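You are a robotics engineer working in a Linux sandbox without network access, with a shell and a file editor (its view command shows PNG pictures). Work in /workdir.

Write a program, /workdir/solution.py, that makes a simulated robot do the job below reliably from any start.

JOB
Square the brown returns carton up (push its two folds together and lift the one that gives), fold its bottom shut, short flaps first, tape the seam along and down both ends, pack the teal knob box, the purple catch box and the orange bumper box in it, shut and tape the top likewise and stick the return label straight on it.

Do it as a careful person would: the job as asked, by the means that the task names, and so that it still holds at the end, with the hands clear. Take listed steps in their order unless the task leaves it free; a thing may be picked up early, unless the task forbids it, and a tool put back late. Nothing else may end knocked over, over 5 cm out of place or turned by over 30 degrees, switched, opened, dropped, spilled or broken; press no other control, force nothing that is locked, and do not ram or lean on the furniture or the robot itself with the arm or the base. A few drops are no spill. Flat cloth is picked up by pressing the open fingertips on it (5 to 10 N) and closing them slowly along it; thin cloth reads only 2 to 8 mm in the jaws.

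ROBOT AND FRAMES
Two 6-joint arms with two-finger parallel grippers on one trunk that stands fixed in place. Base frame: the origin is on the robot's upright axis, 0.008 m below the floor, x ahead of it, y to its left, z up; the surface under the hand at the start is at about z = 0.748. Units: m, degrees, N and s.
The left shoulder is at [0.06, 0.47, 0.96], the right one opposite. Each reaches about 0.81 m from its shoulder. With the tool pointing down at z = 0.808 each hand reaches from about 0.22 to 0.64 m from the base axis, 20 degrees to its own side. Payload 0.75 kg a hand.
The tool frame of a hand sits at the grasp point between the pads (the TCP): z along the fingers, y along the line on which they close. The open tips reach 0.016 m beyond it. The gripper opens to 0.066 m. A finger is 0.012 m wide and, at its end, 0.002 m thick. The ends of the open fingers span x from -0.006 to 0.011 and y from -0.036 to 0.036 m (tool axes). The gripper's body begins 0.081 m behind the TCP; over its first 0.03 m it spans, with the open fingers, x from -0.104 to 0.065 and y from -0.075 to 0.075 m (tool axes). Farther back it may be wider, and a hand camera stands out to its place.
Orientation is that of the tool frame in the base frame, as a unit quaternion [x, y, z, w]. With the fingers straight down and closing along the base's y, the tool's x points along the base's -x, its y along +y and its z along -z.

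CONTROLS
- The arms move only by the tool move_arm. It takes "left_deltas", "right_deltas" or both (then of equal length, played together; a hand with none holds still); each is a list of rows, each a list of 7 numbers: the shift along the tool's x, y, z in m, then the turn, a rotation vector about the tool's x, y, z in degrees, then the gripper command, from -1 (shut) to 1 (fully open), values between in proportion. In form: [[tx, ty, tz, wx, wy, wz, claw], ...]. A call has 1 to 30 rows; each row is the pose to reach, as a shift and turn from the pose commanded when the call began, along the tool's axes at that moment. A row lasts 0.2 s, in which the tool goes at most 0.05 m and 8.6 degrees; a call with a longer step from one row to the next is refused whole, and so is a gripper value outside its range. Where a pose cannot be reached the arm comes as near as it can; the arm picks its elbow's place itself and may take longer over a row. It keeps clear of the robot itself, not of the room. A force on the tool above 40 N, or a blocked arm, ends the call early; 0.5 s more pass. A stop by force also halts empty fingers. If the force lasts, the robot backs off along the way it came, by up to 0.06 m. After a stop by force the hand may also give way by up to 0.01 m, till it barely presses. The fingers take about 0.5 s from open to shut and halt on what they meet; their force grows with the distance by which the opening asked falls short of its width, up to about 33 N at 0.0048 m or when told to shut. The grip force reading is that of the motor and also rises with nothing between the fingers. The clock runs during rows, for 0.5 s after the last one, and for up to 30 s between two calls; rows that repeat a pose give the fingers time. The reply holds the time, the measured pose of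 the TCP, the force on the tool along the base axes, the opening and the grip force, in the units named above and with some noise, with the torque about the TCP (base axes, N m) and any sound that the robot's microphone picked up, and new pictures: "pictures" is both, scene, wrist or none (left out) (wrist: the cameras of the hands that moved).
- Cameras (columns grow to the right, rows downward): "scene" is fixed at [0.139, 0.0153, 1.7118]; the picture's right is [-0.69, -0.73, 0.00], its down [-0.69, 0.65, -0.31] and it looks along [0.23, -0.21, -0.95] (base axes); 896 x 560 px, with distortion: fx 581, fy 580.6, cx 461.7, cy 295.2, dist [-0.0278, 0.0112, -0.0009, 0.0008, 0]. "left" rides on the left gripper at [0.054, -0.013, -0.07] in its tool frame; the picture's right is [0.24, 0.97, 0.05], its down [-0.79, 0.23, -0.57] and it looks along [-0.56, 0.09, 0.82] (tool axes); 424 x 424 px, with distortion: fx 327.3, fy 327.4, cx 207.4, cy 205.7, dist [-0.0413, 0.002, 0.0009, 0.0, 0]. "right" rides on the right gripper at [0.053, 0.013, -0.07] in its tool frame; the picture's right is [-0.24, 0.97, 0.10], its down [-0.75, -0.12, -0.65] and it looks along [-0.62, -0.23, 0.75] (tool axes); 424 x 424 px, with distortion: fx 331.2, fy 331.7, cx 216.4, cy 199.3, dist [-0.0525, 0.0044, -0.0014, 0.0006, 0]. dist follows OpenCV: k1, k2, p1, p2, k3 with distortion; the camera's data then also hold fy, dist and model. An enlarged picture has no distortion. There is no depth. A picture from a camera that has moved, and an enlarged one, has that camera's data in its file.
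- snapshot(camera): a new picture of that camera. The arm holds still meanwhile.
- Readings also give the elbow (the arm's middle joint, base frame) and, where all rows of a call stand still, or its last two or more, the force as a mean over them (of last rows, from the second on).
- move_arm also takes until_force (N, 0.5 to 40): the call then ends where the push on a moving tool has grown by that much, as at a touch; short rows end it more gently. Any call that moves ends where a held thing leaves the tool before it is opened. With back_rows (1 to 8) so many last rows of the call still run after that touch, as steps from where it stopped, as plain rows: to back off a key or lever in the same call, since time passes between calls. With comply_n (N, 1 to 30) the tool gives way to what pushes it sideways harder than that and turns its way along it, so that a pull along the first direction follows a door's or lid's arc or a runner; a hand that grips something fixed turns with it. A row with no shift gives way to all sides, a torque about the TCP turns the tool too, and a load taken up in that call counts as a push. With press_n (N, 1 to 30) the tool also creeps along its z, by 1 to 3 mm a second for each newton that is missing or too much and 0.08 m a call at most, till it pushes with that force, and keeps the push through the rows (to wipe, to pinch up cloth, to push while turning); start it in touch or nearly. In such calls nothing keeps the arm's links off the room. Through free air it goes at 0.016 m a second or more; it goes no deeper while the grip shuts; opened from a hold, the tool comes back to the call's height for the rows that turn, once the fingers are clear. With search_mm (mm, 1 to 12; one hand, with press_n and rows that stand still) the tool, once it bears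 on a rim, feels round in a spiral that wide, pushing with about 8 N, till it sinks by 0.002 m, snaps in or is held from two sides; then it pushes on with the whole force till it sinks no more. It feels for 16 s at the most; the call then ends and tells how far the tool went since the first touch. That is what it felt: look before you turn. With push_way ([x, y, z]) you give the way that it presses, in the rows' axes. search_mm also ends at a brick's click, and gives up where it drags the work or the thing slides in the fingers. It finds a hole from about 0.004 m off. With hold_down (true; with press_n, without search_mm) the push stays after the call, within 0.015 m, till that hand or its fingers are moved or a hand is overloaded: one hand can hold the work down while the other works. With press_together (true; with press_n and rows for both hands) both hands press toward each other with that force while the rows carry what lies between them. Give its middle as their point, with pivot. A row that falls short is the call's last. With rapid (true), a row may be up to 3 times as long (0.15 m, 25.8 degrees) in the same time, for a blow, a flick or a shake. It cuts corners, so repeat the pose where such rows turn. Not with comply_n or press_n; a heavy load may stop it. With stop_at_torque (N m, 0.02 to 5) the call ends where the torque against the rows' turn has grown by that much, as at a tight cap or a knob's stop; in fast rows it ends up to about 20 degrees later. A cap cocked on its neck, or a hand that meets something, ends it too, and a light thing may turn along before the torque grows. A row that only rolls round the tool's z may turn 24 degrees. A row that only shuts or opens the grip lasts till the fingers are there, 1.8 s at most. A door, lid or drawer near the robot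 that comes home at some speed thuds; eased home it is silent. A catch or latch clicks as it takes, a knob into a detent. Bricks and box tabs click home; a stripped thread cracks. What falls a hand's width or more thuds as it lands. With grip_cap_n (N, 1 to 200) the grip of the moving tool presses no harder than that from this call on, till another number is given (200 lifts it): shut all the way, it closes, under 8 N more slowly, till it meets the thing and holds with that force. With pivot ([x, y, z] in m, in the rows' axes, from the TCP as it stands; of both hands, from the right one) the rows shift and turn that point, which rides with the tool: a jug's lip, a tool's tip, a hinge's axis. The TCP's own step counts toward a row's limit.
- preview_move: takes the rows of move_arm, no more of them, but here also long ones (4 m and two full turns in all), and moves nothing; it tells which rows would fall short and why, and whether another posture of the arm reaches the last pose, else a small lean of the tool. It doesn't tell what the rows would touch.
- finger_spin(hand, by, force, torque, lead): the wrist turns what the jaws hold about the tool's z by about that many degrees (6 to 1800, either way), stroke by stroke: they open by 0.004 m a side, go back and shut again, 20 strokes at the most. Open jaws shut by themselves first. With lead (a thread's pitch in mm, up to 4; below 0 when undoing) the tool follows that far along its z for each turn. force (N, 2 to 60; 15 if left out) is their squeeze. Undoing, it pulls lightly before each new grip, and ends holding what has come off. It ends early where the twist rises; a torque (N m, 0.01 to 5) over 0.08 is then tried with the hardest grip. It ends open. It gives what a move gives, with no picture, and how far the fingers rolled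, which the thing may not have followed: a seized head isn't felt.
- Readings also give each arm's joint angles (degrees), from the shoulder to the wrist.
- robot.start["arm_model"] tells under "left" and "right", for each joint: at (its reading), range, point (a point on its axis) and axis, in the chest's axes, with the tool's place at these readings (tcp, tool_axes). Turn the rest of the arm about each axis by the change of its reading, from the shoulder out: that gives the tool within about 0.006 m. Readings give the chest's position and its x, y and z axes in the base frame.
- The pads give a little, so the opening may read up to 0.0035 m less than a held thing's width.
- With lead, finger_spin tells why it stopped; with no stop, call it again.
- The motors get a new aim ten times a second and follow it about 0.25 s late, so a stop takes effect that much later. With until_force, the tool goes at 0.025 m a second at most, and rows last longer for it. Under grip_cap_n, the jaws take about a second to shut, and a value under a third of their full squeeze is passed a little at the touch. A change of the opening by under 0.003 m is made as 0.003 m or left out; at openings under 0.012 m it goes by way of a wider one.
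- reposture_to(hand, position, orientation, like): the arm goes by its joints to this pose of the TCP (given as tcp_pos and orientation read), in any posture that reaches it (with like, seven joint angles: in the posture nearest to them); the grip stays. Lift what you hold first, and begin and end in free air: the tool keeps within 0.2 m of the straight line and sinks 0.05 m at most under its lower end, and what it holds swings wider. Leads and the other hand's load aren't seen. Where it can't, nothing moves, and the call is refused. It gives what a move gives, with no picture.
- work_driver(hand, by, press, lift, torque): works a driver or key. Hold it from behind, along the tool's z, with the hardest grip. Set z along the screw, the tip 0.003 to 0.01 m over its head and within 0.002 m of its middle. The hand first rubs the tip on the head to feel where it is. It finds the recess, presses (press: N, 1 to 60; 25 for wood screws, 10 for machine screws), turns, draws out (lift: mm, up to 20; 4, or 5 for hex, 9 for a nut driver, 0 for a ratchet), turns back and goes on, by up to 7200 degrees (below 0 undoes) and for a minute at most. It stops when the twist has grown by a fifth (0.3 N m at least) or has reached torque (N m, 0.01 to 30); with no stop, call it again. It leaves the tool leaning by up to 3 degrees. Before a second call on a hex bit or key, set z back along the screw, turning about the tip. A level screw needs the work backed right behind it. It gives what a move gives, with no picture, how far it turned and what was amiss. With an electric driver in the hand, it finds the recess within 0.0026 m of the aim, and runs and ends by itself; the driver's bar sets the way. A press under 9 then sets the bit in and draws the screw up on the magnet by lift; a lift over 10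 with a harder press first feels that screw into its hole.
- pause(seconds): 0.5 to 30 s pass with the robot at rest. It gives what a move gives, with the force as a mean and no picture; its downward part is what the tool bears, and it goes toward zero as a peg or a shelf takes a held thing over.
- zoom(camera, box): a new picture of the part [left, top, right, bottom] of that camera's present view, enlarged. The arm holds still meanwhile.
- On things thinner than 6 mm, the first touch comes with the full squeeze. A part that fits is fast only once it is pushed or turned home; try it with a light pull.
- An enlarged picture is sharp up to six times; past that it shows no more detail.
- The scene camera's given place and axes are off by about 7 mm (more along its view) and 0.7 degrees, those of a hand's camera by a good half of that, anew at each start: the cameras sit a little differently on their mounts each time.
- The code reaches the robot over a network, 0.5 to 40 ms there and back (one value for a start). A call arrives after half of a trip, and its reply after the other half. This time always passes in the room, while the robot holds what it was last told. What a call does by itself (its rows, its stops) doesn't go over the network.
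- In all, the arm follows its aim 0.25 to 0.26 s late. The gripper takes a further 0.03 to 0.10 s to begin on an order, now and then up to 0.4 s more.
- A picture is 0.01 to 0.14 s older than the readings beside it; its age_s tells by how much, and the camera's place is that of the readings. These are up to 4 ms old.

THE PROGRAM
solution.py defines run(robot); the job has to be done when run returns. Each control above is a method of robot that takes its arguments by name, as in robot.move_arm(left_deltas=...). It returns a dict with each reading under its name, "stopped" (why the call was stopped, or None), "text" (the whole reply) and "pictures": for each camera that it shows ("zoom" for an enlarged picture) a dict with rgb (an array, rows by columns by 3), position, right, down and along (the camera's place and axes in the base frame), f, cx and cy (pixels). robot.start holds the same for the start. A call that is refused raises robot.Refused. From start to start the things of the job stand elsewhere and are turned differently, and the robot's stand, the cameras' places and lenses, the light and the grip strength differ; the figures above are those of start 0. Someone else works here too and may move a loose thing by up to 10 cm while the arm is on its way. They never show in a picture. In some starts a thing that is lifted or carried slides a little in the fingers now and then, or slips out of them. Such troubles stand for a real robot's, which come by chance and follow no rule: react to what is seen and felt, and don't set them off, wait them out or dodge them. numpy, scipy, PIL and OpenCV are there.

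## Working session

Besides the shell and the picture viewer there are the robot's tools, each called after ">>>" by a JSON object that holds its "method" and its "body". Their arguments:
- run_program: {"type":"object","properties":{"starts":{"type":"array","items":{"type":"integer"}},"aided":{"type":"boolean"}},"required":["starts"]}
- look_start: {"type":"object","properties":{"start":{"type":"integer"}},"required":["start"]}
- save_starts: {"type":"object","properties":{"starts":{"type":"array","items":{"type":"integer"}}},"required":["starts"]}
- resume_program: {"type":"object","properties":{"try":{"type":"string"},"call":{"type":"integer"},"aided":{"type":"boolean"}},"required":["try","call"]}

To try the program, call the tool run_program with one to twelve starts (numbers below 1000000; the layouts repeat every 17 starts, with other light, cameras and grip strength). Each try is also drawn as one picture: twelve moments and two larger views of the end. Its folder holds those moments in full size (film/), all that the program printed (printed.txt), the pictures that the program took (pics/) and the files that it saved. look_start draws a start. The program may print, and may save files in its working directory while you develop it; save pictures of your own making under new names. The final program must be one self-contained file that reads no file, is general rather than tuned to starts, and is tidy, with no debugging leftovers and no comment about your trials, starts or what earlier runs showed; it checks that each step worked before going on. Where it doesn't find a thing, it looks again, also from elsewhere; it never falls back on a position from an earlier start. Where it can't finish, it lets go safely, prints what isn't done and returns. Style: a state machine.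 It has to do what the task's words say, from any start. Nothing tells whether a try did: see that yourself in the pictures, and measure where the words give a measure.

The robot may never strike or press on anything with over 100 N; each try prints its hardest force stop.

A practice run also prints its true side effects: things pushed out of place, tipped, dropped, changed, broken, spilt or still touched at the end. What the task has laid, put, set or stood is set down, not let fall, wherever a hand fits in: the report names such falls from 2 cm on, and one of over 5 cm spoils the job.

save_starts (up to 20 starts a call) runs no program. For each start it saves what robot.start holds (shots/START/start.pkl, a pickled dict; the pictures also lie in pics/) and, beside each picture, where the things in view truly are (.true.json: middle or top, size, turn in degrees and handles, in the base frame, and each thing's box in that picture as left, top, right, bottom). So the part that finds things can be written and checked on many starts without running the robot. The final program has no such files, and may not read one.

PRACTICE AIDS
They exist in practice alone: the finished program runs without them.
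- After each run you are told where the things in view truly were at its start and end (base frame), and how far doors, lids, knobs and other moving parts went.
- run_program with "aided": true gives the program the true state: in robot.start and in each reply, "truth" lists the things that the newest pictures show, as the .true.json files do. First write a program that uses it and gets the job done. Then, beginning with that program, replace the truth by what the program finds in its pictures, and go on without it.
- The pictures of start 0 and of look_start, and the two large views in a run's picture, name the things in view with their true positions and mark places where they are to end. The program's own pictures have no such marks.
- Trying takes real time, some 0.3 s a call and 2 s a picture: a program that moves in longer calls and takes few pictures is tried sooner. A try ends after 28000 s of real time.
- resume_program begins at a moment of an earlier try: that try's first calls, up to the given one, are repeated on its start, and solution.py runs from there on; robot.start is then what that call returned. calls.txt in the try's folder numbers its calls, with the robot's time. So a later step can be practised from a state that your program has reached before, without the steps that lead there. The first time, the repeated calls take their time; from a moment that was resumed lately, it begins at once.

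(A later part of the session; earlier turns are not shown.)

```bash
cd /workdir; cat src/p5_things.py src/p6_bench.py
```

```text
# ---------------------------------------------------------------- the things of the job
# A thing's parameters begin with x, y, yaw and the height of what it rests on.

BOARD = 0.0035
HALF_LENGTH, HALF_WIDTH, HALF_HEIGHT = 0.11, 0.075, 0.0507  # of the carton, between its creases
FLAP = 0.075
FOLD_HEIGHT = 0.0087  # of the flat carton's upper crease

LABEL_HALF, LABEL_HEIGHT = vec(0.057, 0.038, 0.0002), 0.075
FEEDER = Slab(vec(0.0295, 0, 0.0372), np.eye(3), vec(0.0545, 0.06, 0.0372))  # from under the label's middle
LEAFLET = Slab(turn(1, -62) @ vec(0.1485, 0, -0.001), turn(1, -62), vec(0.1485, 0.21, 0.001))  # from its foot

# The tape gun's frame: x runs to its nose and z along its roller.
GUN_HALF_THICKNESS = 0.029
GUN_HANDLE = Slab(vec(-0.093, -0.017, 0), np.eye(3), vec(0.06, 0.011, 0.015))
GUN_ROLL, GUN_ROLLER = vec(0.036, 0.009, 0), vec(0.141, -0.051, 0)
ROLL_RADIUS, ROLLER_RADIUS = 0.054, 0.012


def pose_of(params):
    return params[[0, 1, 3]], turn(2, params[2])


def flat_shape():
    """The flat carton, from the middle of its lower long wall."""
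    left, slit, right = -HALF_LENGTH, 2 * HALF_WIDTH - HALF_LENGTH, 2 * HALF_WIDTH + HALF_LENGTH
    low, high, edge = 2 * BOARD, FOLD_HEIGHT + BOARD, HALF_HEIGHT + FLAP
    lines = [((left, -HALF_HEIGHT, low), (left, HALF_HEIGHT, low), 10), ((right, -edge, high), (right, edge, high), 22)]
    for side in (-1, 1):
        lines += [((slit, side * edge, high), (right, side * edge, high), 18),
                  ((left, side * edge, BOARD), (slit, side * edge, BOARD), 10),
                  ((left, side * HALF_HEIGHT, BOARD), (left, side * edge, BOARD), 6),
                  ((slit, side * HALF_HEIGHT, high), (slit, side * edge, high), 10),
                  ((slit - BOARD, side * HALF_HEIGHT, high), (slit - BOARD, side * edge, high), 10)]
    body = Slab(vec(HALF_WIDTH, 0, 0), np.eye(3), vec(HALF_WIDTH + HALF_LENGTH, edge, BOARD))
    return assemble([line_outline(vec(*a), vec(*b), n) for a, b, n in lines] + [solid(body)])


def feeder_shape():
    label = Slab(LABEL_HEIGHT * Z, np.eye(3), LABEL_HALF)
    return assemble([sheet_outline(label, (20, 14)), slab_outline(FEEDER, (8, 8, 5))])


def gun_shape():
    parts = [slab_outline(GUN_HANDLE, (16, 3, 4))]
    for side in (-Z, Z):
        parts += [ring_outline(GUN_ROLL + 0.024 * side, ROLL_RADIUS, 36),
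                  ring_outline(GUN_ROLL + 0.0255 * side, 0.038, 28),
                  ring_outline(GUN_ROLLER + 0.026 * side, ROLLER_RADIUS, 16)]
    for centre, radius, half in ((GUN_ROLL, ROLL_RADIUS, 0.024), (GUN_ROLLER, ROLLER_RADIUS, 0.026)):
        parts += [solid(Slab(centre, turn(2, angle), vec(0.96 * radius, 0.255 * radius, half)))
                  for angle in range(0, 180, 30)]
    return assemble(parts)


GUN_SHAPE = gun_shape()


def rigid(shape):
    return lambda params: assemble([shape], *pose_of(params))


def scaled_box(size):
    """The model of a small box, whose fifth parameter scales its usual size."""
    return lambda params: assemble([slab_outline(Slab(size * params[4] / 2 * Z, np.eye(3), size * params[4] / 2),
                                                 (8, 5, 3))], *pose_of(params))


def tint(rgb, hue):
    """From 0 to 1, how strongly pixels have a hue, given by its middle and width."""
    hsv = cv2.cvtColor(rgb.astype(np.float32), cv2.COLOR_RGB2HSV)
    return np.exp(-(wrap(hsv[..., 0] - hue[0]) / hue[1]) ** 4) * hsv[..., 1] ** 3 * (hsv[..., 2] > 40)


def colour_patches(rgb, hue, allowed):
    """Masks round the middles of the three clearest box-sized patches of a hue."""
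    colour = cv2.morphologyEx(tint(rgb, hue) * allowed, cv2.MORPH_CLOSE, np.ones((15, 15)))
    colour = cv2.GaussianBlur(colour, None, 8) - cv2.GaussianBlur(colour, None, 16)
    peaks = np.argsort(-colour * (colour == cv2.dilate(colour, np.ones((21, 21)))), axis=None)[:3]
    rows, columns = np.indices(colour.shape)
    return [np.hypot(rows - row, columns - column) < 7 for row, column in zip(*np.unravel_index(peaks, colour.shape))]


class Thing:
    """Something on the table: its model, where it was last seen and how it is found.

    `top` is the height of its plainest edges, `yaws` the ways it may be turned, `hue` its
    colour if it is told by that, and `nearest` the least x at which it is looked for.
    """

    def __init__(self, name, model, top, yaws, hue=None, nearest=0.17):
        self.name, self.model, self.top, self.yaws, self.hue, self.nearest = name, model, top, yaws, hue, nearest
        self.params = None

    @property
    def pose(self):
        return pose_of(self.params)

    @property
    def outline(self):
        return self.model(self.params)

    @property
    def slabs(self):
        return self.outline.slabs

    def guesses(self, views, table, others):
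        """Likely parameters, from sliding the outline over the whole table at each yaw."""
        plan = plan_view(views, table + self.top)
        field = cv2.resize(edge_field(plan, 1), None, fx=0.5, fy=0.5, interpolation=cv2.INTER_AREA)
        spots = level_grid(PLAN_LOW - 0.0015, (1, 1), table, 0.003)[:field.shape[0], :field.shape[1]]
        allowed, scale = spots[..., 0] > self.nearest, 1
        for slab in others:
            allowed &= distance_to(slab, spots) > 0.008
        if self.params is not None:
            allowed &= np.linalg.norm(spots - self.pose[0], axis=2) < 0.3
            scale = self.params[4]
        areas = colour_patches(plan.rgb[::2, ::2], self.hue, allowed) if self.hue else [allowed]
        peaks = []
        for yaw in self.yaws:
            outline = self.model(vec(0, 0, yaw, 0, scale))
            level = (abs(outline.points[:, 2] - self.top) < 0.012) & (abs(outline.tangents[:, 2]) < 0.95)
            reach = math.ceil(abs(outline.points[level, :2]).max() / 0.003)
            down, across, _ = outline.tangents[level].T
            kernel = np.zeros((2 * reach + 1, 2 * reach + 1, 2), np.float32)
            rows, columns = (outline.points[level, :2] / 0.003 + reach).round().astype(int).T
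            kernel[rows, columns] = np.c_[across ** 2 - down ** 2, 2 * across * down]
            scores = sum(cv2.filter2D(field[..., i], -1, kernel[..., i]) for i in (0, 1))
            for area in areas:
                best = np.unravel_index(np.where(area, scores, -np.inf).argmax(), scores.shape)
                peaks.append((scores[best], vec(*spots[best][:2], yaw, table, scale)))
        guesses = []
        for _, guess in sorted(peaks, key=lambda peak: -peak[0]):
            if all(np.linalg.norm((guess - other)[:3] / (0.015, 0.015, 8)) > 1 for other in guesses):
                guesses.append(guess)
        return guesses[:4]

    def find(self, views, table, others):
        """Updates the parameters from the views; tells whether the thing was seen."""
        fitter = Fitter(self.model, views, others)
        leeway = vec(0.01, 0.01, 4, 0, 0.05 if self.hue and self.params is None else 0)
        enough = 0.42 if self.hue else 0.24
        fit = None if self.params is None else fitter.refine(self.params, leeway)
        if fit is None or fitter.support(fit) < 1.4 * enough:
            fits = [fitter.locate([guess], leeway, 0.02) for guess in self.guesses(views, table, others)]
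            fit = max(fits + [fit] * (fit is not None), key=fitter.support)
        LOG("find", self.name, fit, fitter.support(fit))
        if fitter.support(fit) > enough:
            self.params = fit
        return self.params is fit


FLAT, GUN, LABEL, GUIDE = "flat carton", "tape gun", "return label", "leaflet"
TEAL, PURPLE, ORANGE = BOXES = ("teal knob box", "purple catch box", "orange bumper box")


def things_of_the_job():
    return {thing.name: thing for thing in (
        Thing(FLAT, rigid(flat_shape()), 0.008, np.arange(-135, -44, 1.2)),
        Thing(GUN, rigid(assemble([GUN_SHAPE], GUN_HALF_THICKNESS * Z)), 0.052, range(-90, 91, 2)),
        Thing(LABEL, rigid(feeder_shape()), LABEL_HEIGHT, range(-60, 61, 3)),
        Thing(GUIDE, rigid(sheet_outline(LEAFLET, (12, 40))), 0.002, np.arange(-25, 26, 1.2), nearest=0.45),
        Thing(TEAL, scaled_box(vec(0.09, 0.052, 0.036)), 0.036, range(0, 180, 5), (178, 24)),
        Thing(PURPLE, scaled_box(vec(0.1, 0.05, 0.034)), 0.034, range(0, 180, 5), (278, 36)),
        Thing(ORANGE, scaled_box(vec(0.08, 0.045, 0.03)), 0.03, range(0, 180, 5), (27, 18)))}


def table_height(points):
    """The height under which most features lie on the table, the flat carton or the label."""
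    heights = np.arange(0.72, 0.765, 0.0005)
    counts = [np.exp(-((points[:, 2] - level - heights[:, None]) / 0.002) ** 2).sum(1)
              for level in (0, FOLD_HEIGHT + BOARD, LABEL_HEIGHT)]
    return heights[np.sqrt(counts).sum(0).argmax()]


def table_edge(views, table, slabs):
    """The x of the table's near edge ahead of the right arm: the farthest strong line across."""
    plan = plan_view(views, table)
    tone = cv2.GaussianBlur(np.log(plan.rgb.astype(np.float32) + 25), None, 1.5)
    shown = cv2.erode(plan.rgb.max(2), np.ones((15, 15)))
    contrasts = []
    for slant in np.arange(-0.2, 0.2, 0.01):
        lines = level_grid((0.16, -0.5), (0.42, 0.3), table, 0.004)
        lines[..., 0] += slant * (lines[..., 1] + 0.15)
        bare = (sample(shown, plan.project(lines)) > 0) & np.all([distance_to(s, lines) > 0.02 for s in slabs], axis=0)
        step = sample(tone, plan.project(lines + 0.004 * X)) - sample(tone, plan.project(lines - 0.004 * X))
        contrasts.append((np.minimum(np.linalg.norm(step, axis=2), 0.6) * bare).sum(1) / (bare.sum(1) + 30))
    contrast = np.max(contrasts, axis=0)
    return 0.16 + 0.004 * np.flatnonzero(contrast >= 0.75 * contrast.max())[-1]


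# ---------------------------------------------------------------- the opened carton

CARTON, TABLE = "carton", "table"
LYING, BOTTOM_UP, UPRIGHT = 90, 0, 180  # its postures, by its roll about its length
FAR_END, LEFT_SIDE, NEAR_END, RIGHT_SIDE = SIDES = range(4)  # a quarter turn apart
SHORT_FLAPS, LONG_FLAPS = [FAR_END, NEAR_END], [LEFT_SIDE, RIGHT_SIDE]
END_FACE = HALF_LENGTH + BOARD


class Carton:
    """The opened carton: x, y, yaw, table height, corner angle and its four upper flaps' angles.

    While it lies on a long wall, x and y are those of that wall's middle.
    """

    def __init__(self, posture, params):
        self.posture, self.params = posture, params
        self.yaw, self.corner, self.flaps = params[2], params[4], params[5:]
        self.along, self.across = heading(self.yaw), heading(self.yaw + 90)
        self.centre, self.axes = pose_of(params)
        if posture == LYING:
            self.axes = self.axes @ turn(0, 90)
            self.centre += BOARD * Z + HALF_WIDTH * self.axes @ heading(self.corner)
        else:
            self.centre += (HALF_HEIGHT + BOARD / 2 + FLAP * (posture == BOTTOM_UP)) * Z

    def with_flaps(self, sides, angle):
        return Carton(self.posture, np.r_[self.params[:5], np.where(np.isin(SIDES, sides), angle, self.flaps)])

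    def top(self, along=0.0, across=0.0, up=0.0):
        """A point, from the middle of the upper face as it is when shut."""
        return self.centre + self.axes @ vec(along, across, up + HALF_HEIGHT + BOARD / 2)

    def hinge(self, side):
        """The middle of an upper flap's crease, and axes whose x points out of the carton."""
        if side in LONG_FLAPS:
            middle, axes, height = HALF_WIDTH * heading(self.corner + 90 * side - 90), turn(2, 90 * side), HALF_HEIGHT
        else:
            middle, axes = HALF_LENGTH * heading(90 * side), turn(2, self.corner + 90 * side - 90)
            height = HALF_HEIGHT - BOARD
        return self.centre + self.axes @ (middle + axes @ vec(BOARD / 2, 0, height)), self.axes @ axes

    def outline(self):
        parts = []
        for side in SIDES:
            hinge, axes = self.hinge(side)
            short = side in SHORT_FLAPS
            length, height, count = (HALF_WIDTH, HALF_HEIGHT - BOARD, 5) if short else (HALF_LENGTH, HALF_HEIGHT, 7)
            flap, bent = vec(BOARD / 2, length - BOARD * short, FLAP / 2), axes @ turn(1, -self.flaps[side])
            wall = Slab(hinge - height * axes[:, 2], axes, vec(BOARD / 2, length, height))
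            parts += [slab_outline(wall, (0, count * (self.posture == UPRIGHT), 4)),
                      slab_outline(Slab(hinge + FLAP / 2 * bent[:, 2], bent, flap), (0, count, 3))]
            if self.posture != UPRIGHT:
                parts.append(slab_outline(Slab(hinge - (2 * height + FLAP / 2) * axes[:, 2], axes, flap), (0, count, 3)))
        return assemble(parts)

    @property
    def slabs(self):
        return self.outline.slabs

    def sighted(self, views, others, flaps=(), corners=()):
        """The carton as the views show it, or None; the flaps named may be at any angle."""
        fitter = Fitter(lambda params: Carton(self.posture, params).outline, views, others)
        leeway = vec(0.01, 0.01, 4, 0, 3, *[3 * (self.posture != LYING)] * 4)

        def swept(params, index, values):
            return fitter.search([np.r_[params[:index], value, params[index + 1:]] for value in values], blur=0.002)[0]

        def settled(params):
            for side in flaps:
                params = swept(params, 5 + side, range(-12, 115, 3))
            return fitter.refine(params, leeway)

        starts = [np.r_[self.params[:4], corner, self.flaps] for corner in corners or [self.corner]]
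        near = settled(fitter.locate(starts, leeway, 0.03, (-5, 0, 5), 0.005, 2))
        far = fitter.locate([near], leeway, 0.14, range(-36, 37, 4), 0.008, 2)
        if fitter.support(far) > 1.15 * fitter.support(near):
            near = settled(far)
        LOG("carton", near, fitter.support(near), fitter.support(far))
        return Carton(self.posture, near) if fitter.support(near) > 0.15 else None


# ---------------------------------------------------------------- the bench

SURVEY_JOINTS = {
    LEFT: [(-60, 15, 107, 77, 42, 29), (-53, 12, 93, 13, 60, -63), (-40, 9, 110, -44, 31, -23),
           (-14, -10, 139, -84, 29, -105), (-31, 29, 60, -59, 60, -119), (-17, 28, 62, -53, 76, -13),
           (-10, 2, 114, -37, 82, -2)],
    RIGHT: [(22, -23, 142, -52, 29, -72), (51, 25, 97, -82, 75, -54), (41, 18, 89, -9, 61, 67),
            (14, 14, 78, 45, 61, 120), (35, 24, 72, 16, 67, 33), (5, 20, 81, 59, 87, -2),
            (10, -30, 150, 78, 39, -5)]}


def block(low, high):
    return Slab((vec(*low) + high) / 2, np.eye(3), (vec(*high) - low) / 2)


def easiest(choices, rate):
    """The first choice that rates as easy, else the best one; with its rating."""
    best = None, -np.inf
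    for choice in choices:
        best = max(best, (choice, rate(choice)), key=lambda pair: pair[1])
        if best[1] >= 0.6:
            break
    return best


def bearing(hand, point):
    """The azimuth of a point from a hand's shoulder."""
    return azimuth_of(point - SHOULDER[hand])


class Bench:
    """What is known of the table and the things on it, and the looking that keeps it true."""

    def __init__(self, mover):
        self.mover, self.eyes = mover, Eyes(mover)
        self.things = things_of_the_job()
        self.table = self.edge = self.own_area = None
        self.survey_views = []
        mover.obstacles["unknown"] = [block((0.1, -1, 0), (1.3, 1, 0.86)), block((0.6, -1, 0), (1.3, 1, 1))]

    def others(self, name):
        return [slab for other in self.things if other != name for slab in self.mover.obstacles.get(other, [])]

    def room(self, slabs, names):
        """The least gap between some slabs and the things named."""
        points = np.vstack([self.things[name].outline.points for name in names])
        return min(distance_to(slab, points).min() for slab in slabs)

    def note(self, name, thing=None):
        """Records where a thing now is."""
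        self.things[name] = thing or self.things[name]
        self.mover.obstacles[name] = self.things[name].slabs

    def survey(self):
        """Looks at the table from all round, calibrates the arms and cameras and finds the things."""
        views = self.survey_views
        aside = 8 * sin(5 * len(views)) * vec(1, 0, 0, 0, 0, 1)
        for pair in zip(*SURVEY_JOINTS.values()):
            self.mover.travel(hold=2, **{h: Waypoint(*forward(h, aside + q), OPEN) for h, q in zip(HANDS, pair)})
            views += [self.eyes.wrist(hand) for hand in HANDS]
        self.park()
        views += [self.eyes.scene(vec(0.47, y, 0.75), 0.29) for y in (0.22, -0.1, -0.42)]
        self.table = table_height(self.eyes.calibrate(views))
        DUMP("survey", views)
        for name, thing in self.things.items():
            thing.params = None
            if not thing.find(views, self.table, self.others(name)):
                raise Setback(f"the {name} was not found")
            self.note(name)
        foot, facing = self.things[GUIDE].pose
        self.edge = min(table_edge(views, self.table, self.others(GUN)), foot[0] - 0.33)
        corners = np.vstack([thing.outline.points[:, :2] for thing in self.things.values()])
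        self.own_area = cv2.convexHull(corners.astype(np.float32))
        border = max(self.things[name].params[1] for name in BOXES) + 0.06
        self.mover.obstacles[TABLE] = [block((0.15, -1, 0), (1.3, 1, self.table))]
        self.mover.obstacles["unknown"] = [
            placed(Slab(LEAFLET.centre - 0.05 * LEAFLET.axes[:, 2], LEAFLET.axes, vec(0.15, 0.25, 0.05)), foot, facing),
            block((0.15, border, 0), (1.3, 1, self.table + 0.03)),
            block(self.things[LABEL].pose[0] + (-0.03, 0.08, 0), (1.3, 1, self.table + 0.08)),
            block(foot + (-0.05, 0.55, 0), (1.3, 1, self.table + 0.27)),
            block((foot[0] + 0.2, -1, 0), (1.3, 1, self.table + 0.3))]
        views.clear()

    def park(self, hands=HANDS):
        """Folds arms back to where they hide least of the table from the scene camera."""
        spots = level_grid((0.28, -0.6), (0.76, 0.36), 0.75, 0.05)
        goals = {}
        for hand in hands:
            arm = self.mover.arms[hand]
            choices = [vec(waist * MIRROR[hand][0], -35, 125, 0, 80, 0) for waist in range(0, -121, -20)]
            q = min(choices, key=lambda q: behind_balls(self.eyes.overview.place, spots, *arm.balls(q)).sum())
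            goals[hand] = Waypoint(*forward(hand, q), arm.claw)
        self.mover.travel(**goals)

    def watch(self, target, hands=HANDS, aside=0):
        """Draws hands back to where their cameras show a place and they hardly hide it."""
        around = target + level_grid((-0.12, -0.12), (0.13, 0.13), 0, 0.04)
        goals = {}
        for hand in hands:
            arm = self.mover.arms[hand]

            def cost(waypoint):
                q = inverse(hand, waypoint.place, waypoint.axes)
                hidden = behind_balls(self.eyes.overview.place, around, *arm.balls(q)).mean()
                return 2 * hidden + abs((q - arm.q) / JOINT_STEP).max() / 60 - self.mover.ease(hand, [waypoint])

            choices = []
            for swing, pitch, distance in itertools.product((-35, -15, 5, 25), (50, 62), (0.3, 0.36)):
                azimuth = bearing(hand, target) - MIRROR[hand][0] * (swing + aside)
                axes = aim(azimuth, pitch + 34)
                choices.append(Waypoint(target - distance * aim(azimuth, pitch)[:, 2] - axes @ CAMERA_PLACE, axes, OPEN))
            goals[hand] = min(choices, key=cost)
        self.mover.travel(hold=2, **goals)

    def look(self, name, hands=HANDS, step_back=False, **loose):
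        """Sees where a thing now is; where the present views fail, from other places."""
        thing = self.things[name]
        middle = thing.top() if name == CARTON else np.mean([slab.centre for slab in thing.slabs], axis=0)
        free = [hand for hand in HANDS if self.mover.arms[hand].cargo is EMPTY]
        for attempt in range(step_back, 4):
            if attempt > step_back:
                hands = free
            if attempt and hands:
                self.watch(middle, hands, 20 * (attempt == 3))
            views = [self.eyes.scene(middle, 0.3 if name in (FLAT, CARTON, GUN) else 0.2)]
            views += [self.eyes.wrist(hand) for hand in hands]
            DUMP(name.split()[0], views, thing=thing.params, posture=getattr(thing, "posture", None), others=self.others(name), loose=loose)
            if name == CARTON:
                found = thing.sighted(views, self.others(name), **loose)
            else:
                found = thing.find(views, self.table, self.others(name)) and thing
            if found:
                self.note(name, found)
                return found
        raise Setback(f"the {name} was not found")

    def approach(self, name, plan):
        """Brings the hands to the start of a plan, made anew as long as the thing is seen to have moved.

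        `plan` gives a list of waypoints for each hand; the last such plan is returned.
        """
        paths = plan()
        for _ in range(4):
            self.mover.travel(hold=2, **{hand: path[0] for hand, path in paths.items()})
            self.look(name, [hand for hand in paths if self.mover.arms[hand].cargo is EMPTY])
            paths = plan()
            here = {hand: self.mover.arms[hand].waypoint for hand in paths}
            if all(np.linalg.norm(path[0].place - here[hand].place) < 0.02
                   and angle_between(path[0].axes, here[hand].axes) < 12 for hand, path in paths.items()):
                return paths
        raise Setback(f"the {name} does not stay in one place")
```

```bash
cd /workdir; cat src/p7_carton.py src/p8_boxes.py src/p9_tape.py
```

```text
# ---------------------------------------------------------------- opening the carton

SHEET = Slab(HALF_WIDTH * X, np.eye(3), vec(HALF_WIDTH + HALF_LENGTH, HALF_HEIGHT + FLAP, 0.015))
LEFT_OF_SHEET = Slab(-HALF_LENGTH * X, np.eye(3), vec(0.055, HALF_HEIGHT + FLAP, 0.045))


def folds(params, corner):
    """The lying carton's low left fold and its right one, at a corner angle."""
    origin, axes = pose_of(params)
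    low = origin + axes @ vec(-HALF_LENGTH, 0, BOARD)
    return low, low + 2 * axes @ vec(HALF_LENGTH + HALF_WIDTH * cos(corner), 0, HALF_WIDTH * sin(corner))


def slid(params, by):
    return np.r_[params[:2] + by[:2], params[2:]]


def squeeze_path(hand, params, offset, swing, pitch):
    """Down beside a fold, then against it and along with it as the carton opens."""
    along, across = heading(params[2]), heading(params[2] + 90)
    path = []
    for corner, force in ((2, 0), (2, 12), (8, 13), (18, 11), (30, 8), (45, 5.5), (60, 4), (72, 3.5), (84, 3)):
        low, high = folds(params, corner)
        push = force * unit(high - low)
        if hand == LEFT:
            place = low + offset * across - (0.002 + BOARD * sin(corner)) * along - 0.002 * Z
            path.append(Waypoint(place, aim(params[2] + swing, pitch, -90), SHUT, push * (1, 1, 0) - Z))
        else:
            axes = aim(params[2] + 180 + swing, pitch + corner / 10)
            path.append(Waypoint(high + offset * across + 0.001 * Z + 0.003 * axes[:, 0], axes, -0.4, -push))
    beside = moved(path[0], 0.006 * along * (-1 if hand == LEFT else 1))
    return [moved(beside, 0.1 * Z), moved(beside, 0.03 * Z), beside] + path


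def best_squeeze(mover, params, ignore=()):
    """Paths for both hands with the flat carton at a place, and how easy they are."""
    styles = {LEFT: itertools.product((0, -0.025, 0.025), (0, 15), (62, 54, 46)),
              RIGHT: itertools.product((0, -0.025, 0.025), (0,), (66,))}
    paths, eases = {}, {}
    for hand in HANDS:
        paths[hand], eases[hand] = easiest(
            (squeeze_path(hand, params, *style) for style in styles[hand]),
            lambda path: mover.ease(hand, path[2::3], (FLAT, CARTON, TABLE, *ignore)))
    return paths, min(eases.values())


def place_to_open(bench):
    """The flat carton's parameters at the nearest place where both hands get at its folds."""
    params = bench.things[FLAT].params

    def room(by, slab):
        return bench.room([placed(slab, *pose_of(slid(params, by)))], (GUN, LABEL, GUIDE))

    def rate(by):
        if by.any() and (params[0] + by[0] < bench.edge + 0.09
                         or min(room(share * by, SHEET) for share in (0.5, 1)) < min(room(NOUGHT, SHEET), 0.006)):
            return -9
        return min(best_squeeze(bench.mover, slid(params, by), BOXES)[1],
                   1 + room(by, LEFT_OF_SHEET) / 0.01 - 2) + 0.3 * (not by.any())

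    shifts = [length * heading(way) for length in (0.015, 0.03, 0.05, 0.07, 0.1, 0.13) for way in range(270, -90, -20)]
    return slid(params, easiest([NOUGHT] + shifts, rate)[0])


def drag_flat(bench, goal):
    def plan():
        origin, axes = bench.things[FLAT].pose
        by = pose_of(goal)[0] - origin
        place = origin + axes @ vec(HALF_WIDTH, 0, FOLD_HEIGHT + BOARD)
        down = Waypoint(place, aim(bearing(RIGHT, place), 75), OPEN, -8 * Z)
        return {RIGHT: [moved(down, 0.1 * Z), moved(down, 0.005 * Z), down, down._replace(force=3 * unit(by) - 8 * Z),
                        Waypoint(place + by, down.axes, OPEN, 3 * unit(by) - 8 * Z),
                        moved(down, by), moved(down, by + 0.06 * Z)]}

    bench.mover.go(0.06, **bench.approach(FLAT, plan))


def pop_open(bench):
    """Pushes the two folds together and lifts the right one; leaves the tube lying."""
    mover = bench.mover
    paths = bench.approach(FLAT, lambda: best_squeeze(mover, bench.things[FLAT].params)[0])
    mover.go(0.08, **{hand: path[1:3] for hand, path in paths.items()})
    for i in range(3, 12):
        mover.go(0.04, **{hand: path[i:i + 1] for hand, path in paths.items()})
        TRACE(mover, bench, i in (3, 4, 6, 11))
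    params = bench.things[FLAT].params
    along = heading(params[2])
    start = paths[RIGHT][-1]

    def held(corner, push, down):
        return Waypoint(start.place + folds(params, corner)[1] - folds(params, 84)[1], start.axes, start.claw,
                        -push * along - down * Z)

    mover.go(right=[held(84, 3, 9)])
    mover.go(left=[moved(paths[LEFT][-1], by) for by in (0.01 * Z - 0.004 * along, 0.07 * Z - 0.03 * along, 0.15 * Z - 0.14 * along)])
    TRACE(mover, bench, True)
    for step in ((95, 3, 9), (105, 2.5, 7), (115, 2, 5), (125, 2, 4), (136, 2, 4)):
        mover.go(0.05, right=[held(*step)])
        TRACE(mover, bench, step[0] in (115, 136))
    mover.wait(20)
    mover.go(0.05, right=[held(120, 1.5, 2), held(105, 1, 1), held(90, 0, 0), held(78, 0, 0)])
    mover.shift(right=0.05 * Z + 0.02 * along)
    bench.note(CARTON, Carton(LYING, np.r_[params[:4], 88, 0, 0, 0, 0]))
    del mover.obstacles[FLAT]
    bench.look(CARTON, step_back=True, corners=range(20, 110, 5))


# ---------------------------------------------------------------- carrying and turning it

def clamp_path(hand, carton, goal, azimuth, pitch, roll=0, spin=0):
    """The way of a hand that bears on the middle of an end wall while the carton is moved.

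    The open left hand rolls the carton by `spin`; the shut right one is the point it turns on.
    """
    high = vec(*goal.centre[:2], goal.params[3] + 0.2)
    stations = [(carton.centre, carton.yaw, roll)]
    if carton.posture != goal.posture:
        stations += [(vec(*carton.centre[:2], high[2]), carton.yaw, roll)]
        stations += [(high, carton.yaw, roll + spin * share) for share in np.linspace(0, 1, 10)]
    else:
        high = goal.centre
    stations += [(high, yaw, roll + spin) for yaw in np.linspace(carton.yaw, goal.yaw, 5)]
    path = []
    for centre, yaw, rolled in stations + [(goal.centre, goal.yaw, roll + spin)]:
        facing = yaw + 180 * (hand == RIGHT)
        axes = aim(facing + np.clip(wrap(azimuth - facing), -38, 38), pitch)
        if hand == LEFT:
            closing = aim(facing, 0, rolled)[:, 1]
            axes = frame(axes[:, 2] - closing * (closing @ axes[:, 2]), closing)
        path.append(Waypoint(centre - (END_FACE + 0.002) * heading(facing) - 0.002 * axes[:, 0], axes,
                             OPEN if hand == LEFT else SHUT, 4.5 * heading(facing)))
    first, last = (moved(waypoint, -0.02 * unit(waypoint.force)) for waypoint in (path[0], path[-1]))
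    return [moved(first, 0.1 * Z - 0.02 * unit(path[0].force)), first, moved(path[0], NOUGHT), *path,
            moved(path[-1], NOUGHT), last, moved(last, 0.07 * Z - 0.01 * unit(path[-1].force))]


def best_clamp(mover, carton, goal, ignore=()):
    spin = goal.posture - carton.posture
    rolls = {-90: ((0, -90), (20, -90)), 0: ((0, 0), (-45, 0)), 180: ((180, -180), (-180, 180))}[spin]
    styles = {LEFT: [(azimuth, pitch, *roll) for roll in rolls for azimuth in (carton.yaw, -100, -20)
                     for pitch in (30, 42, 20, 52)],
              RIGHT: itertools.product((90,), (30, 42))}
    paths, eases = {}, {}
    for hand in HANDS:
        paths[hand], eases[hand] = easiest((clamp_path(hand, carton, goal, *style) for style in styles[hand]),
                                           lambda path: mover.ease(hand, path, (FLAT, CARTON, *ignore)))
    return paths, min(eases.values())


def carry(bench, goal):
    """Takes the carton between both hands and sets it down as `goal` stands."""
    paths = bench.approach(CARTON, lambda: best_clamp(bench.mover, bench.things[CARTON], goal)[0])
    for speed, part in ((0.08, slice(1, 2)), (0.04, slice(2, 4)), (0.08, slice(4, -4)),
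                        (0.05, slice(-4, -3)), (0.06, slice(-3, None))):
        bench.mover.go(speed, **{hand: path[part] for hand, path in paths.items()})
        TRACE(bench.mover, bench, part.start in (2, 4))
    bench.note(CARTON, goal)
    return bench.look(CARTON, step_back=True)


# ---------------------------------------------------------------- folding its flaps

def fold_path(carton, side, sense, lean):
    """The shut fingertips press on a flap's edge, draw it inward and end on its face."""
    hinge, axes = carton.hinge(side)
    out = axes[:, 0]
    hand = frame(lean * out - Z, sense * axes[:, 1])
    start = carton.flaps[side]
    path = []
    for angle in [start, *np.linspace(start, 95, 10)]:
        radius = np.interp(angle, (30, 60), (FLAP, FLAP - 0.014))
        place = hinge + radius * (cos(angle) * Z - sin(angle) * out) + sin(angle) * BOARD / 2 * Z
        place = place + np.interp(angle, (20, 50), (0, 0.005)) * out - 0.003 * hand[:, 0]
        force = -np.interp(angle, (15, 50), (7, 3.5)) * Z - np.interp(angle - start, (0, 10, 40), (0, 1.5, 0.5)) * out
        path.append(Waypoint(place, hand, SHUT, force * bool(path)))
    return [moved(path[0], 0.03 * Z), *path, moved(path[-1], 0.03 * Z + 0.015 * out), moved(path[-1], 0.1 * Z + 0.04 * out)]


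def crease_path(carton, side):
    """The open fingers go down astride an end wall and pinch its flap against it."""
    hinge, axes = carton.hinge(side)
    out = axes[:, 0]
    hand = frame(0.27 * out + 0.2 * carton.across - Z, -carton.along)
    middle = hinge - 0.014 * out + 0.025 * carton.across
    down = [Waypoint(middle + height * Z + outward * out, hand, claw) for height, outward, claw in
            ((0.1, 0, OPEN), (0.04, 0, OPEN), (-0.02, 0, OPEN), (-0.03, 0, 0.4), (-0.038, 0.003, 0.1))]
    return down + [down[-1]._replace(claw=-0.35)] * 12 + down[-2::-1]


def best_fold(mover, carton, side):
    styles = itertools.product((0, 0.2, -0.2, 0.35, -0.35), (1, -1))
    return easiest((fold_path(carton, side, sense, lean) for lean, sense in styles),
                   lambda path: mover.ease(RIGHT, path[::2], (FLAT, CARTON)))


def fold_flap(bench, side):
    path = bench.approach(CARTON, lambda: {RIGHT: best_fold(bench.mover, bench.things[CARTON], side)[0]})[RIGHT]
    for part in (path[:3], path[3:6], path[6:12], path[12:]):
        bench.mover.go(0.05, 2, right=part)
        TRACE(bench.mover, bench, True, bench.things[CARTON].top())
    bench.note(CARTON, bench.things[CARTON].with_flaps([side], 50))


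def crease_flap(bench, side):
    bench.mover.go(0.05, **bench.approach(CARTON, lambda: {RIGHT: crease_path(bench.things[CARTON], side)}))
    bench.note(CARTON, bench.things[CARTON].with_flaps([side], 92))


# ---------------------------------------------------------------- moving and packing the boxes

# A hold on a box: the hand's azimuth from the box's length, its pitch and its roll.
TABLE_HOLDS = [(end, pitch, 0) for pitch in (90, 70) for end in (0, 180)]
PACKING_HOLDS = [(0, 65, 0), (180, 65, 0)]
SLOT_OFFSET = 0.031


def box_waypoint(box, hold, params=None):
    """The open hand astride a box, a little beyond its middle if it leans."""
    body, = box.model(box.params if params is None else params).slabs
    end, pitch, _ = hold
    local = (body.half[0] - 0.032) * (pitch < 70) * heading(end) + (body.half[2] - 0.015) * Z
    return Waypoint(body.centre + body.axes @ local, body.axes @ aim(*hold), OPEN)


def hold_ease(mover, hand, box, hold, params=None):
    astride = box_waypoint(box, hold, params)
    return min(mover.ease(hand, [astride], (box.name, TABLE, FLAT, "unknown")) + 0.3,
               mover.ease(hand, [moved(astride, 0.02 * Z), moved(astride, 0.08 * Z)], (box.name,)))


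def holding(mover, hand, width):
    return abs(mover.opening(hand) - width) < 0.006


def pick_box(bench, hand, box, choose_hold):
    """Grips a box and lifts it just clear of the others; returns the hold that it was given."""
    mover = bench.mover
    bench.approach(box.name, lambda: {hand: [moved(box_waypoint(box, choose_hold()), 0.06 * Z)]})
    hold = choose_hold()
    astride, (body,) = box_waypoint(box, hold), box.slabs
    mover.go(0.05, 2, **{hand: [moved(astride, 0.03 * Z), astride]})
    mover.grip(hand, SHUT, 6, grip_cap_n=14)
    if not holding(mover, hand, 2 * body.half[1]):
        raise Setback(f"the {box.name} is not in the fingers")
    centres = body.centre + np.outer((-0.6, 0, 0.6), body.half[0] * body.axes[:, 0])
    local = (centres - astride.place) @ astride.axes
    mover.arms[hand].cargo = Cargo(box.name, 1, np.c_[local, [0.03] * 3], local[1])
    del mover.obstacles[box.name]
    mover.shift(0.08, **{hand: 0.048 * Z})
    return hold


def set_box_down(bench, hand, box, hold, params, clear):
    """Lowers the held box from a height to where `params` have it, and rises again."""
    mover = bench.mover
    width = 2 * box.slabs[0].half[1]
    down = box_waypoint(box, hold, params)._replace(claw=SHUT)
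    if not holding(mover, hand, width):
        raise Setback(f"the {box.name} has slipped out")
    mover.go(0.06, 2, **{hand: [moved(down, clear * Z), down]})
    TRACE(mover, bench, True, down.place)
    mover.grip(hand, claw_for(width + 0.01), 3, grip_cap_n=200)
    mover.arms[hand].cargo, box.params = EMPTY, params
    bench.note(box.name)
    mover.shift(0.08, **{hand: clear * Z})


def shift_box(bench, box, suits):
    """The left hand moves a box to the nearest free spot that `suits` rates as good."""
    mover = bench.mover
    neighbours = bench.others(box.name)

    def best_hold(params):
        return easiest(TABLE_HOLDS, lambda hold: min(hold_ease(mover, LEFT, box, hold, p) for p in (params, None)))

    def rate(params):
        points = box.model(params).points
        inside = min(cv2.pointPolygonTest(bench.own_area, (float(x), float(y)), True) for x, y, _ in points[-4:])
        ease = min(1 + inside / 0.03, (points[:, 0].min() - bench.edge) / 0.01,
                   min(distance_to(slab, points).min() for slab in neighbours) / 0.012)
        return min(ease, suits(params), best_hold(params)[1]) if ease > 0.2 and suits(params) > 0 else -9

    spots = level_grid((-0.21, -0.3), (0.22, 0.22), 0, 0.015).reshape(-1, 3)
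    moves = sorted(((*spot[:2], by, 0, 0) for spot in spots for by in range(-90, 90, 30)),
                   key=lambda move: math.hypot(move[0], move[1], move[2] / 2000))
    goal, ease = easiest((box.params + move for move in moves), rate)
    LOG("shift", box.name, goal - box.params, ease)
    if ease < 0:
        raise Setback(f"there is no free spot for the {box.name}")
    hold = pick_box(bench, LEFT, box, lambda: best_hold(goal)[0])
    mover.travel(left=moved(box_waypoint(box, hold, goal), 0.048 * Z)._replace(claw=SHUT))
    set_box_down(bench, LEFT, box, hold, goal, 0.048)


def clear_boxes(bench, slabs):
    """Moves every box that reaches into the slabs out of them."""
    for name in BOXES:
        box = bench.things[name]

        def suits(params):
            return 0.3 + min(distance_to(slab, box.model(params).points).min() for slab in slabs) / 0.02

        if name in bench.mover.obstacles and suits(box.params) < 0.3:
            shift_box(bench, box, suits)


def slot_for(bench, box, hold):
    """Where a box goes: the first two across the carton's floor, the third on top of them."""
    carton = bench.things[CARTON]
    along = {TEAL: -SLOT_OFFSET, PURPLE: SLOT_OFFSET, ORANGE: 0}[box.name]
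    floor = bench.table + 2 * BOARD + 0.003 + (box.name == ORANGE) * 2 * bench.things[TEAL].slabs[0].half[2]
    middle = carton.top(along, HALF_WIDTH - 0.009 - box.slabs[0].half[0])
    return vec(*middle[:2], carton.yaw + 90 - hold[0], floor, box.params[4])


def pack_box(bench, box):
    mover = bench.mover

    def best_hold(params=None):
        return easiest(PACKING_HOLDS, lambda hold: hold_ease(mover, RIGHT, box, hold, params))

    if best_hold()[1] < 0.3:
        shift_box(bench, box, lambda params: best_hold(params)[1])
    bench.park([LEFT])
    hold = pick_box(bench, RIGHT, box, lambda: best_hold()[0])
    clear = bench.things[CARTON].top(up=FLAP + 0.025)[2] - slot_for(bench, box, hold)[3]
    bench.approach(CARTON, lambda: {RIGHT: [
        moved(box_waypoint(box, hold, slot_for(bench, box, hold)), clear * Z)._replace(claw=SHUT)]})
    set_box_down(bench, RIGHT, box, hold, slot_for(bench, box, hold), clear)


# ---------------------------------------------------------------- taping

GUN_WEIGHT, GUN_GRIP_PITCH = 4.4, 55
GUN_GRIP = vec(-0.066, -0.017, -0.014)  # where the fingertips take the handle
GUN_BALLS = np.array([(x, -0.017, 0, 0.02) for x in (-0.135, -0.1, -0.065, -0.03)]
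                     + [(*(GUN_ROLL + 0.028 * heading(way)), 0.032) for way in range(0, 360, 72)]
                     + [(0.11, -0.033, 0, 0.022)] + [(*(GUN_ROLLER + z * Z), 0.015) for z in (-0.016, 0.016)])
WALL = END_FACE + ROLLER_RADIUS
TAPE_DOWN = 0.055


class Grip:
    """How the gun sits in the right hand, in which it swings until its handle meets the camera.

    params: its slide along and across the handle, its sideways play and the fingers' pitch to it.
    """

    def __init__(self, params=vec(0, 0, 0, 26)):
        self.params = params
        self.axes = aim(0, params[3]).T @ turn(2, params[2])
        self.origin = -self.axes @ (GUN_GRIP + vec(params[0], 0, params[1]))

    @property
    def cargo(self):
        return Cargo(GUN, GUN_WEIGHT, np.c_[self.origin + GUN_BALLS[:, :3] @ self.axes.T, GUN_BALLS[:, 3]],
                     self.origin, self.origin + self.axes @ GUN_ROLLER, self.axes[:, 2])

    def roller_at(self, carton, along, up, lean, push=0, press=0, across=0):
        """The hand's waypoint with the roller's axis at a place on the carton and the gun leaning back."""
        nose = sin(lean) * carton.along - cos(lean) * Z
        axes = np.column_stack([nose, np.cross(nose, carton.across), -carton.across]) @ self.axes.T
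        return Waypoint(carton.top(along, across, up) - axes @ self.cargo.nose, axes, SHUT,
                        push * carton.along - press * Z)


# The roller's stations (along, up, lean, push along, press down): up the far end and onto the
# seam, on along it, and in a second, overlapping strip to the near end and down it.
UP_FAR_END = [(WALL + 0.03, 0.03, 4), (WALL + 0.02, -TAPE_DOWN, 0), (WALL, -TAPE_DOWN, 0), (WALL, -TAPE_DOWN, 0, -4.5),
              (WALL, -TAPE_DOWN, 0, -4.5), (WALL, -0.004, 3, -4.5), (WALL + 0.002, 0, 4)]
ONTO_SEAM = [(WALL - 0.003, 0.02, 7), (0.104, 0.018, 8), (0.1, ROLLER_RADIUS, 8, 0, 9), (0.03, ROLLER_RADIUS, 8, 0, 9)]
ALONG_SEAM = [(0.03, ROLLER_RADIUS, 8, 0, 9), (-0.04, ROLLER_RADIUS, -3, 0, 9), (-0.04, 0.05, -3)]
TO_NEAR_END = [(-0.04, 0.06, 38), (-0.04, ROLLER_RADIUS, 40), (-0.04, ROLLER_RADIUS, 40, 0, 6),
               (-0.105, ROLLER_RADIUS, 56, 0, 6), (-0.112, 0.018, 58)]
DOWN_NEAR_END = [(-WALL - 0.012, 0.012, 58), (-WALL - 0.008, -0.01, 58), (-WALL, -0.01, 58, 5.5), (-WALL, -0.01, 58, 5.5),
                 (-WALL, -TAPE_DOWN - 0.005, 58, 5.5), (-WALL - 0.02, -TAPE_DOWN, 58), (-WALL - 0.02, 0.05, 55)]


def flap_hold_path(carton, pitch):
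    """The open left fingertips come down on both long flaps and press them shut."""
    axes = aim(carton.yaw - 12, pitch)
    return [Waypoint(carton.top(-0.07, 0, up), axes, claw, -press * Z) for up, claw, press in
            ((0.1, OPEN, 0), (0.045, OPEN, 0), (0.025, 0.6, 5), (0.004, 0.5, 13))]


def side_hold_path(carton, pitch):
    """The left fingertips press on the carton's top beside the seam."""
    down = Waypoint(carton.top(-0.01, 0.058, 0.006), aim(carton.yaw - 50, pitch), -0.3, -11 * Z)
    return [moved(down, 0.06 * Z + 0.02 * carton.across), moved(down, 0.01 * Z), down]


def best_left_hold(mover, carton, make, pitches):
    return easiest((make(carton, pitch) for pitch in pitches), lambda path: mover.ease(LEFT, path, (FLAT, CARTON)))


def work_spot(bench):
    """Parameters of the square carton at the place where all its handling is easiest."""
    mover, grip = bench.mover, Grip()

    def rate(params):
        cartons = Carton(BOTTOM_UP, params), Carton(UPRIGHT, params)
        body = Slab(cartons[0].centre, cartons[0].axes, vec(END_FACE, HALF_WIDTH + BOARD, 0.2))
        eases = [bench.room([body], (GUN, LABEL, GUIDE)) / 0.035, (params[0] - bench.edge - 0.09) / 0.04,
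                 max(bench.room([body], BOXES) / 0.03, 0.5)]
        for carton in cartons:
            mover.arms[RIGHT].cargo = grip.cargo
            eases += [mover.ease(RIGHT, [grip.roller_at(carton, *station) for station in stations], (FLAT, CARTON, *BOXES))
                      for stations in (UP_FAR_END + ONTO_SEAM + ALONG_SEAM, TO_NEAR_END + DOWN_NEAR_END)]
            mover.arms[RIGHT].cargo = EMPTY
            eases += [best_left_hold(mover, carton, flap_hold_path, (45, 38))[1],
                      best_left_hold(mover, carton, side_hold_path, (30, 22))[1]]
        if min(eases) > 0:
            eases.append(best_clamp(mover, *cartons, BOXES)[1])
        LOG("spot", params[:3], np.round(eases, 1).tolist())
        return min(eases) + 0.1 * np.mean(np.minimum(eases, 1))

    spots = [(SHOULDER[RIGHT] + reach * heading(way), way - 83)
             for reach in (0.41, 0.43, 0.45, 0.47) for way in range(32, 54, 3)]
    return max((vec(*spot[:2], yaw, bench.table, 90, 0, 0, 0, 0) for spot, yaw in spots), key=rate)
```

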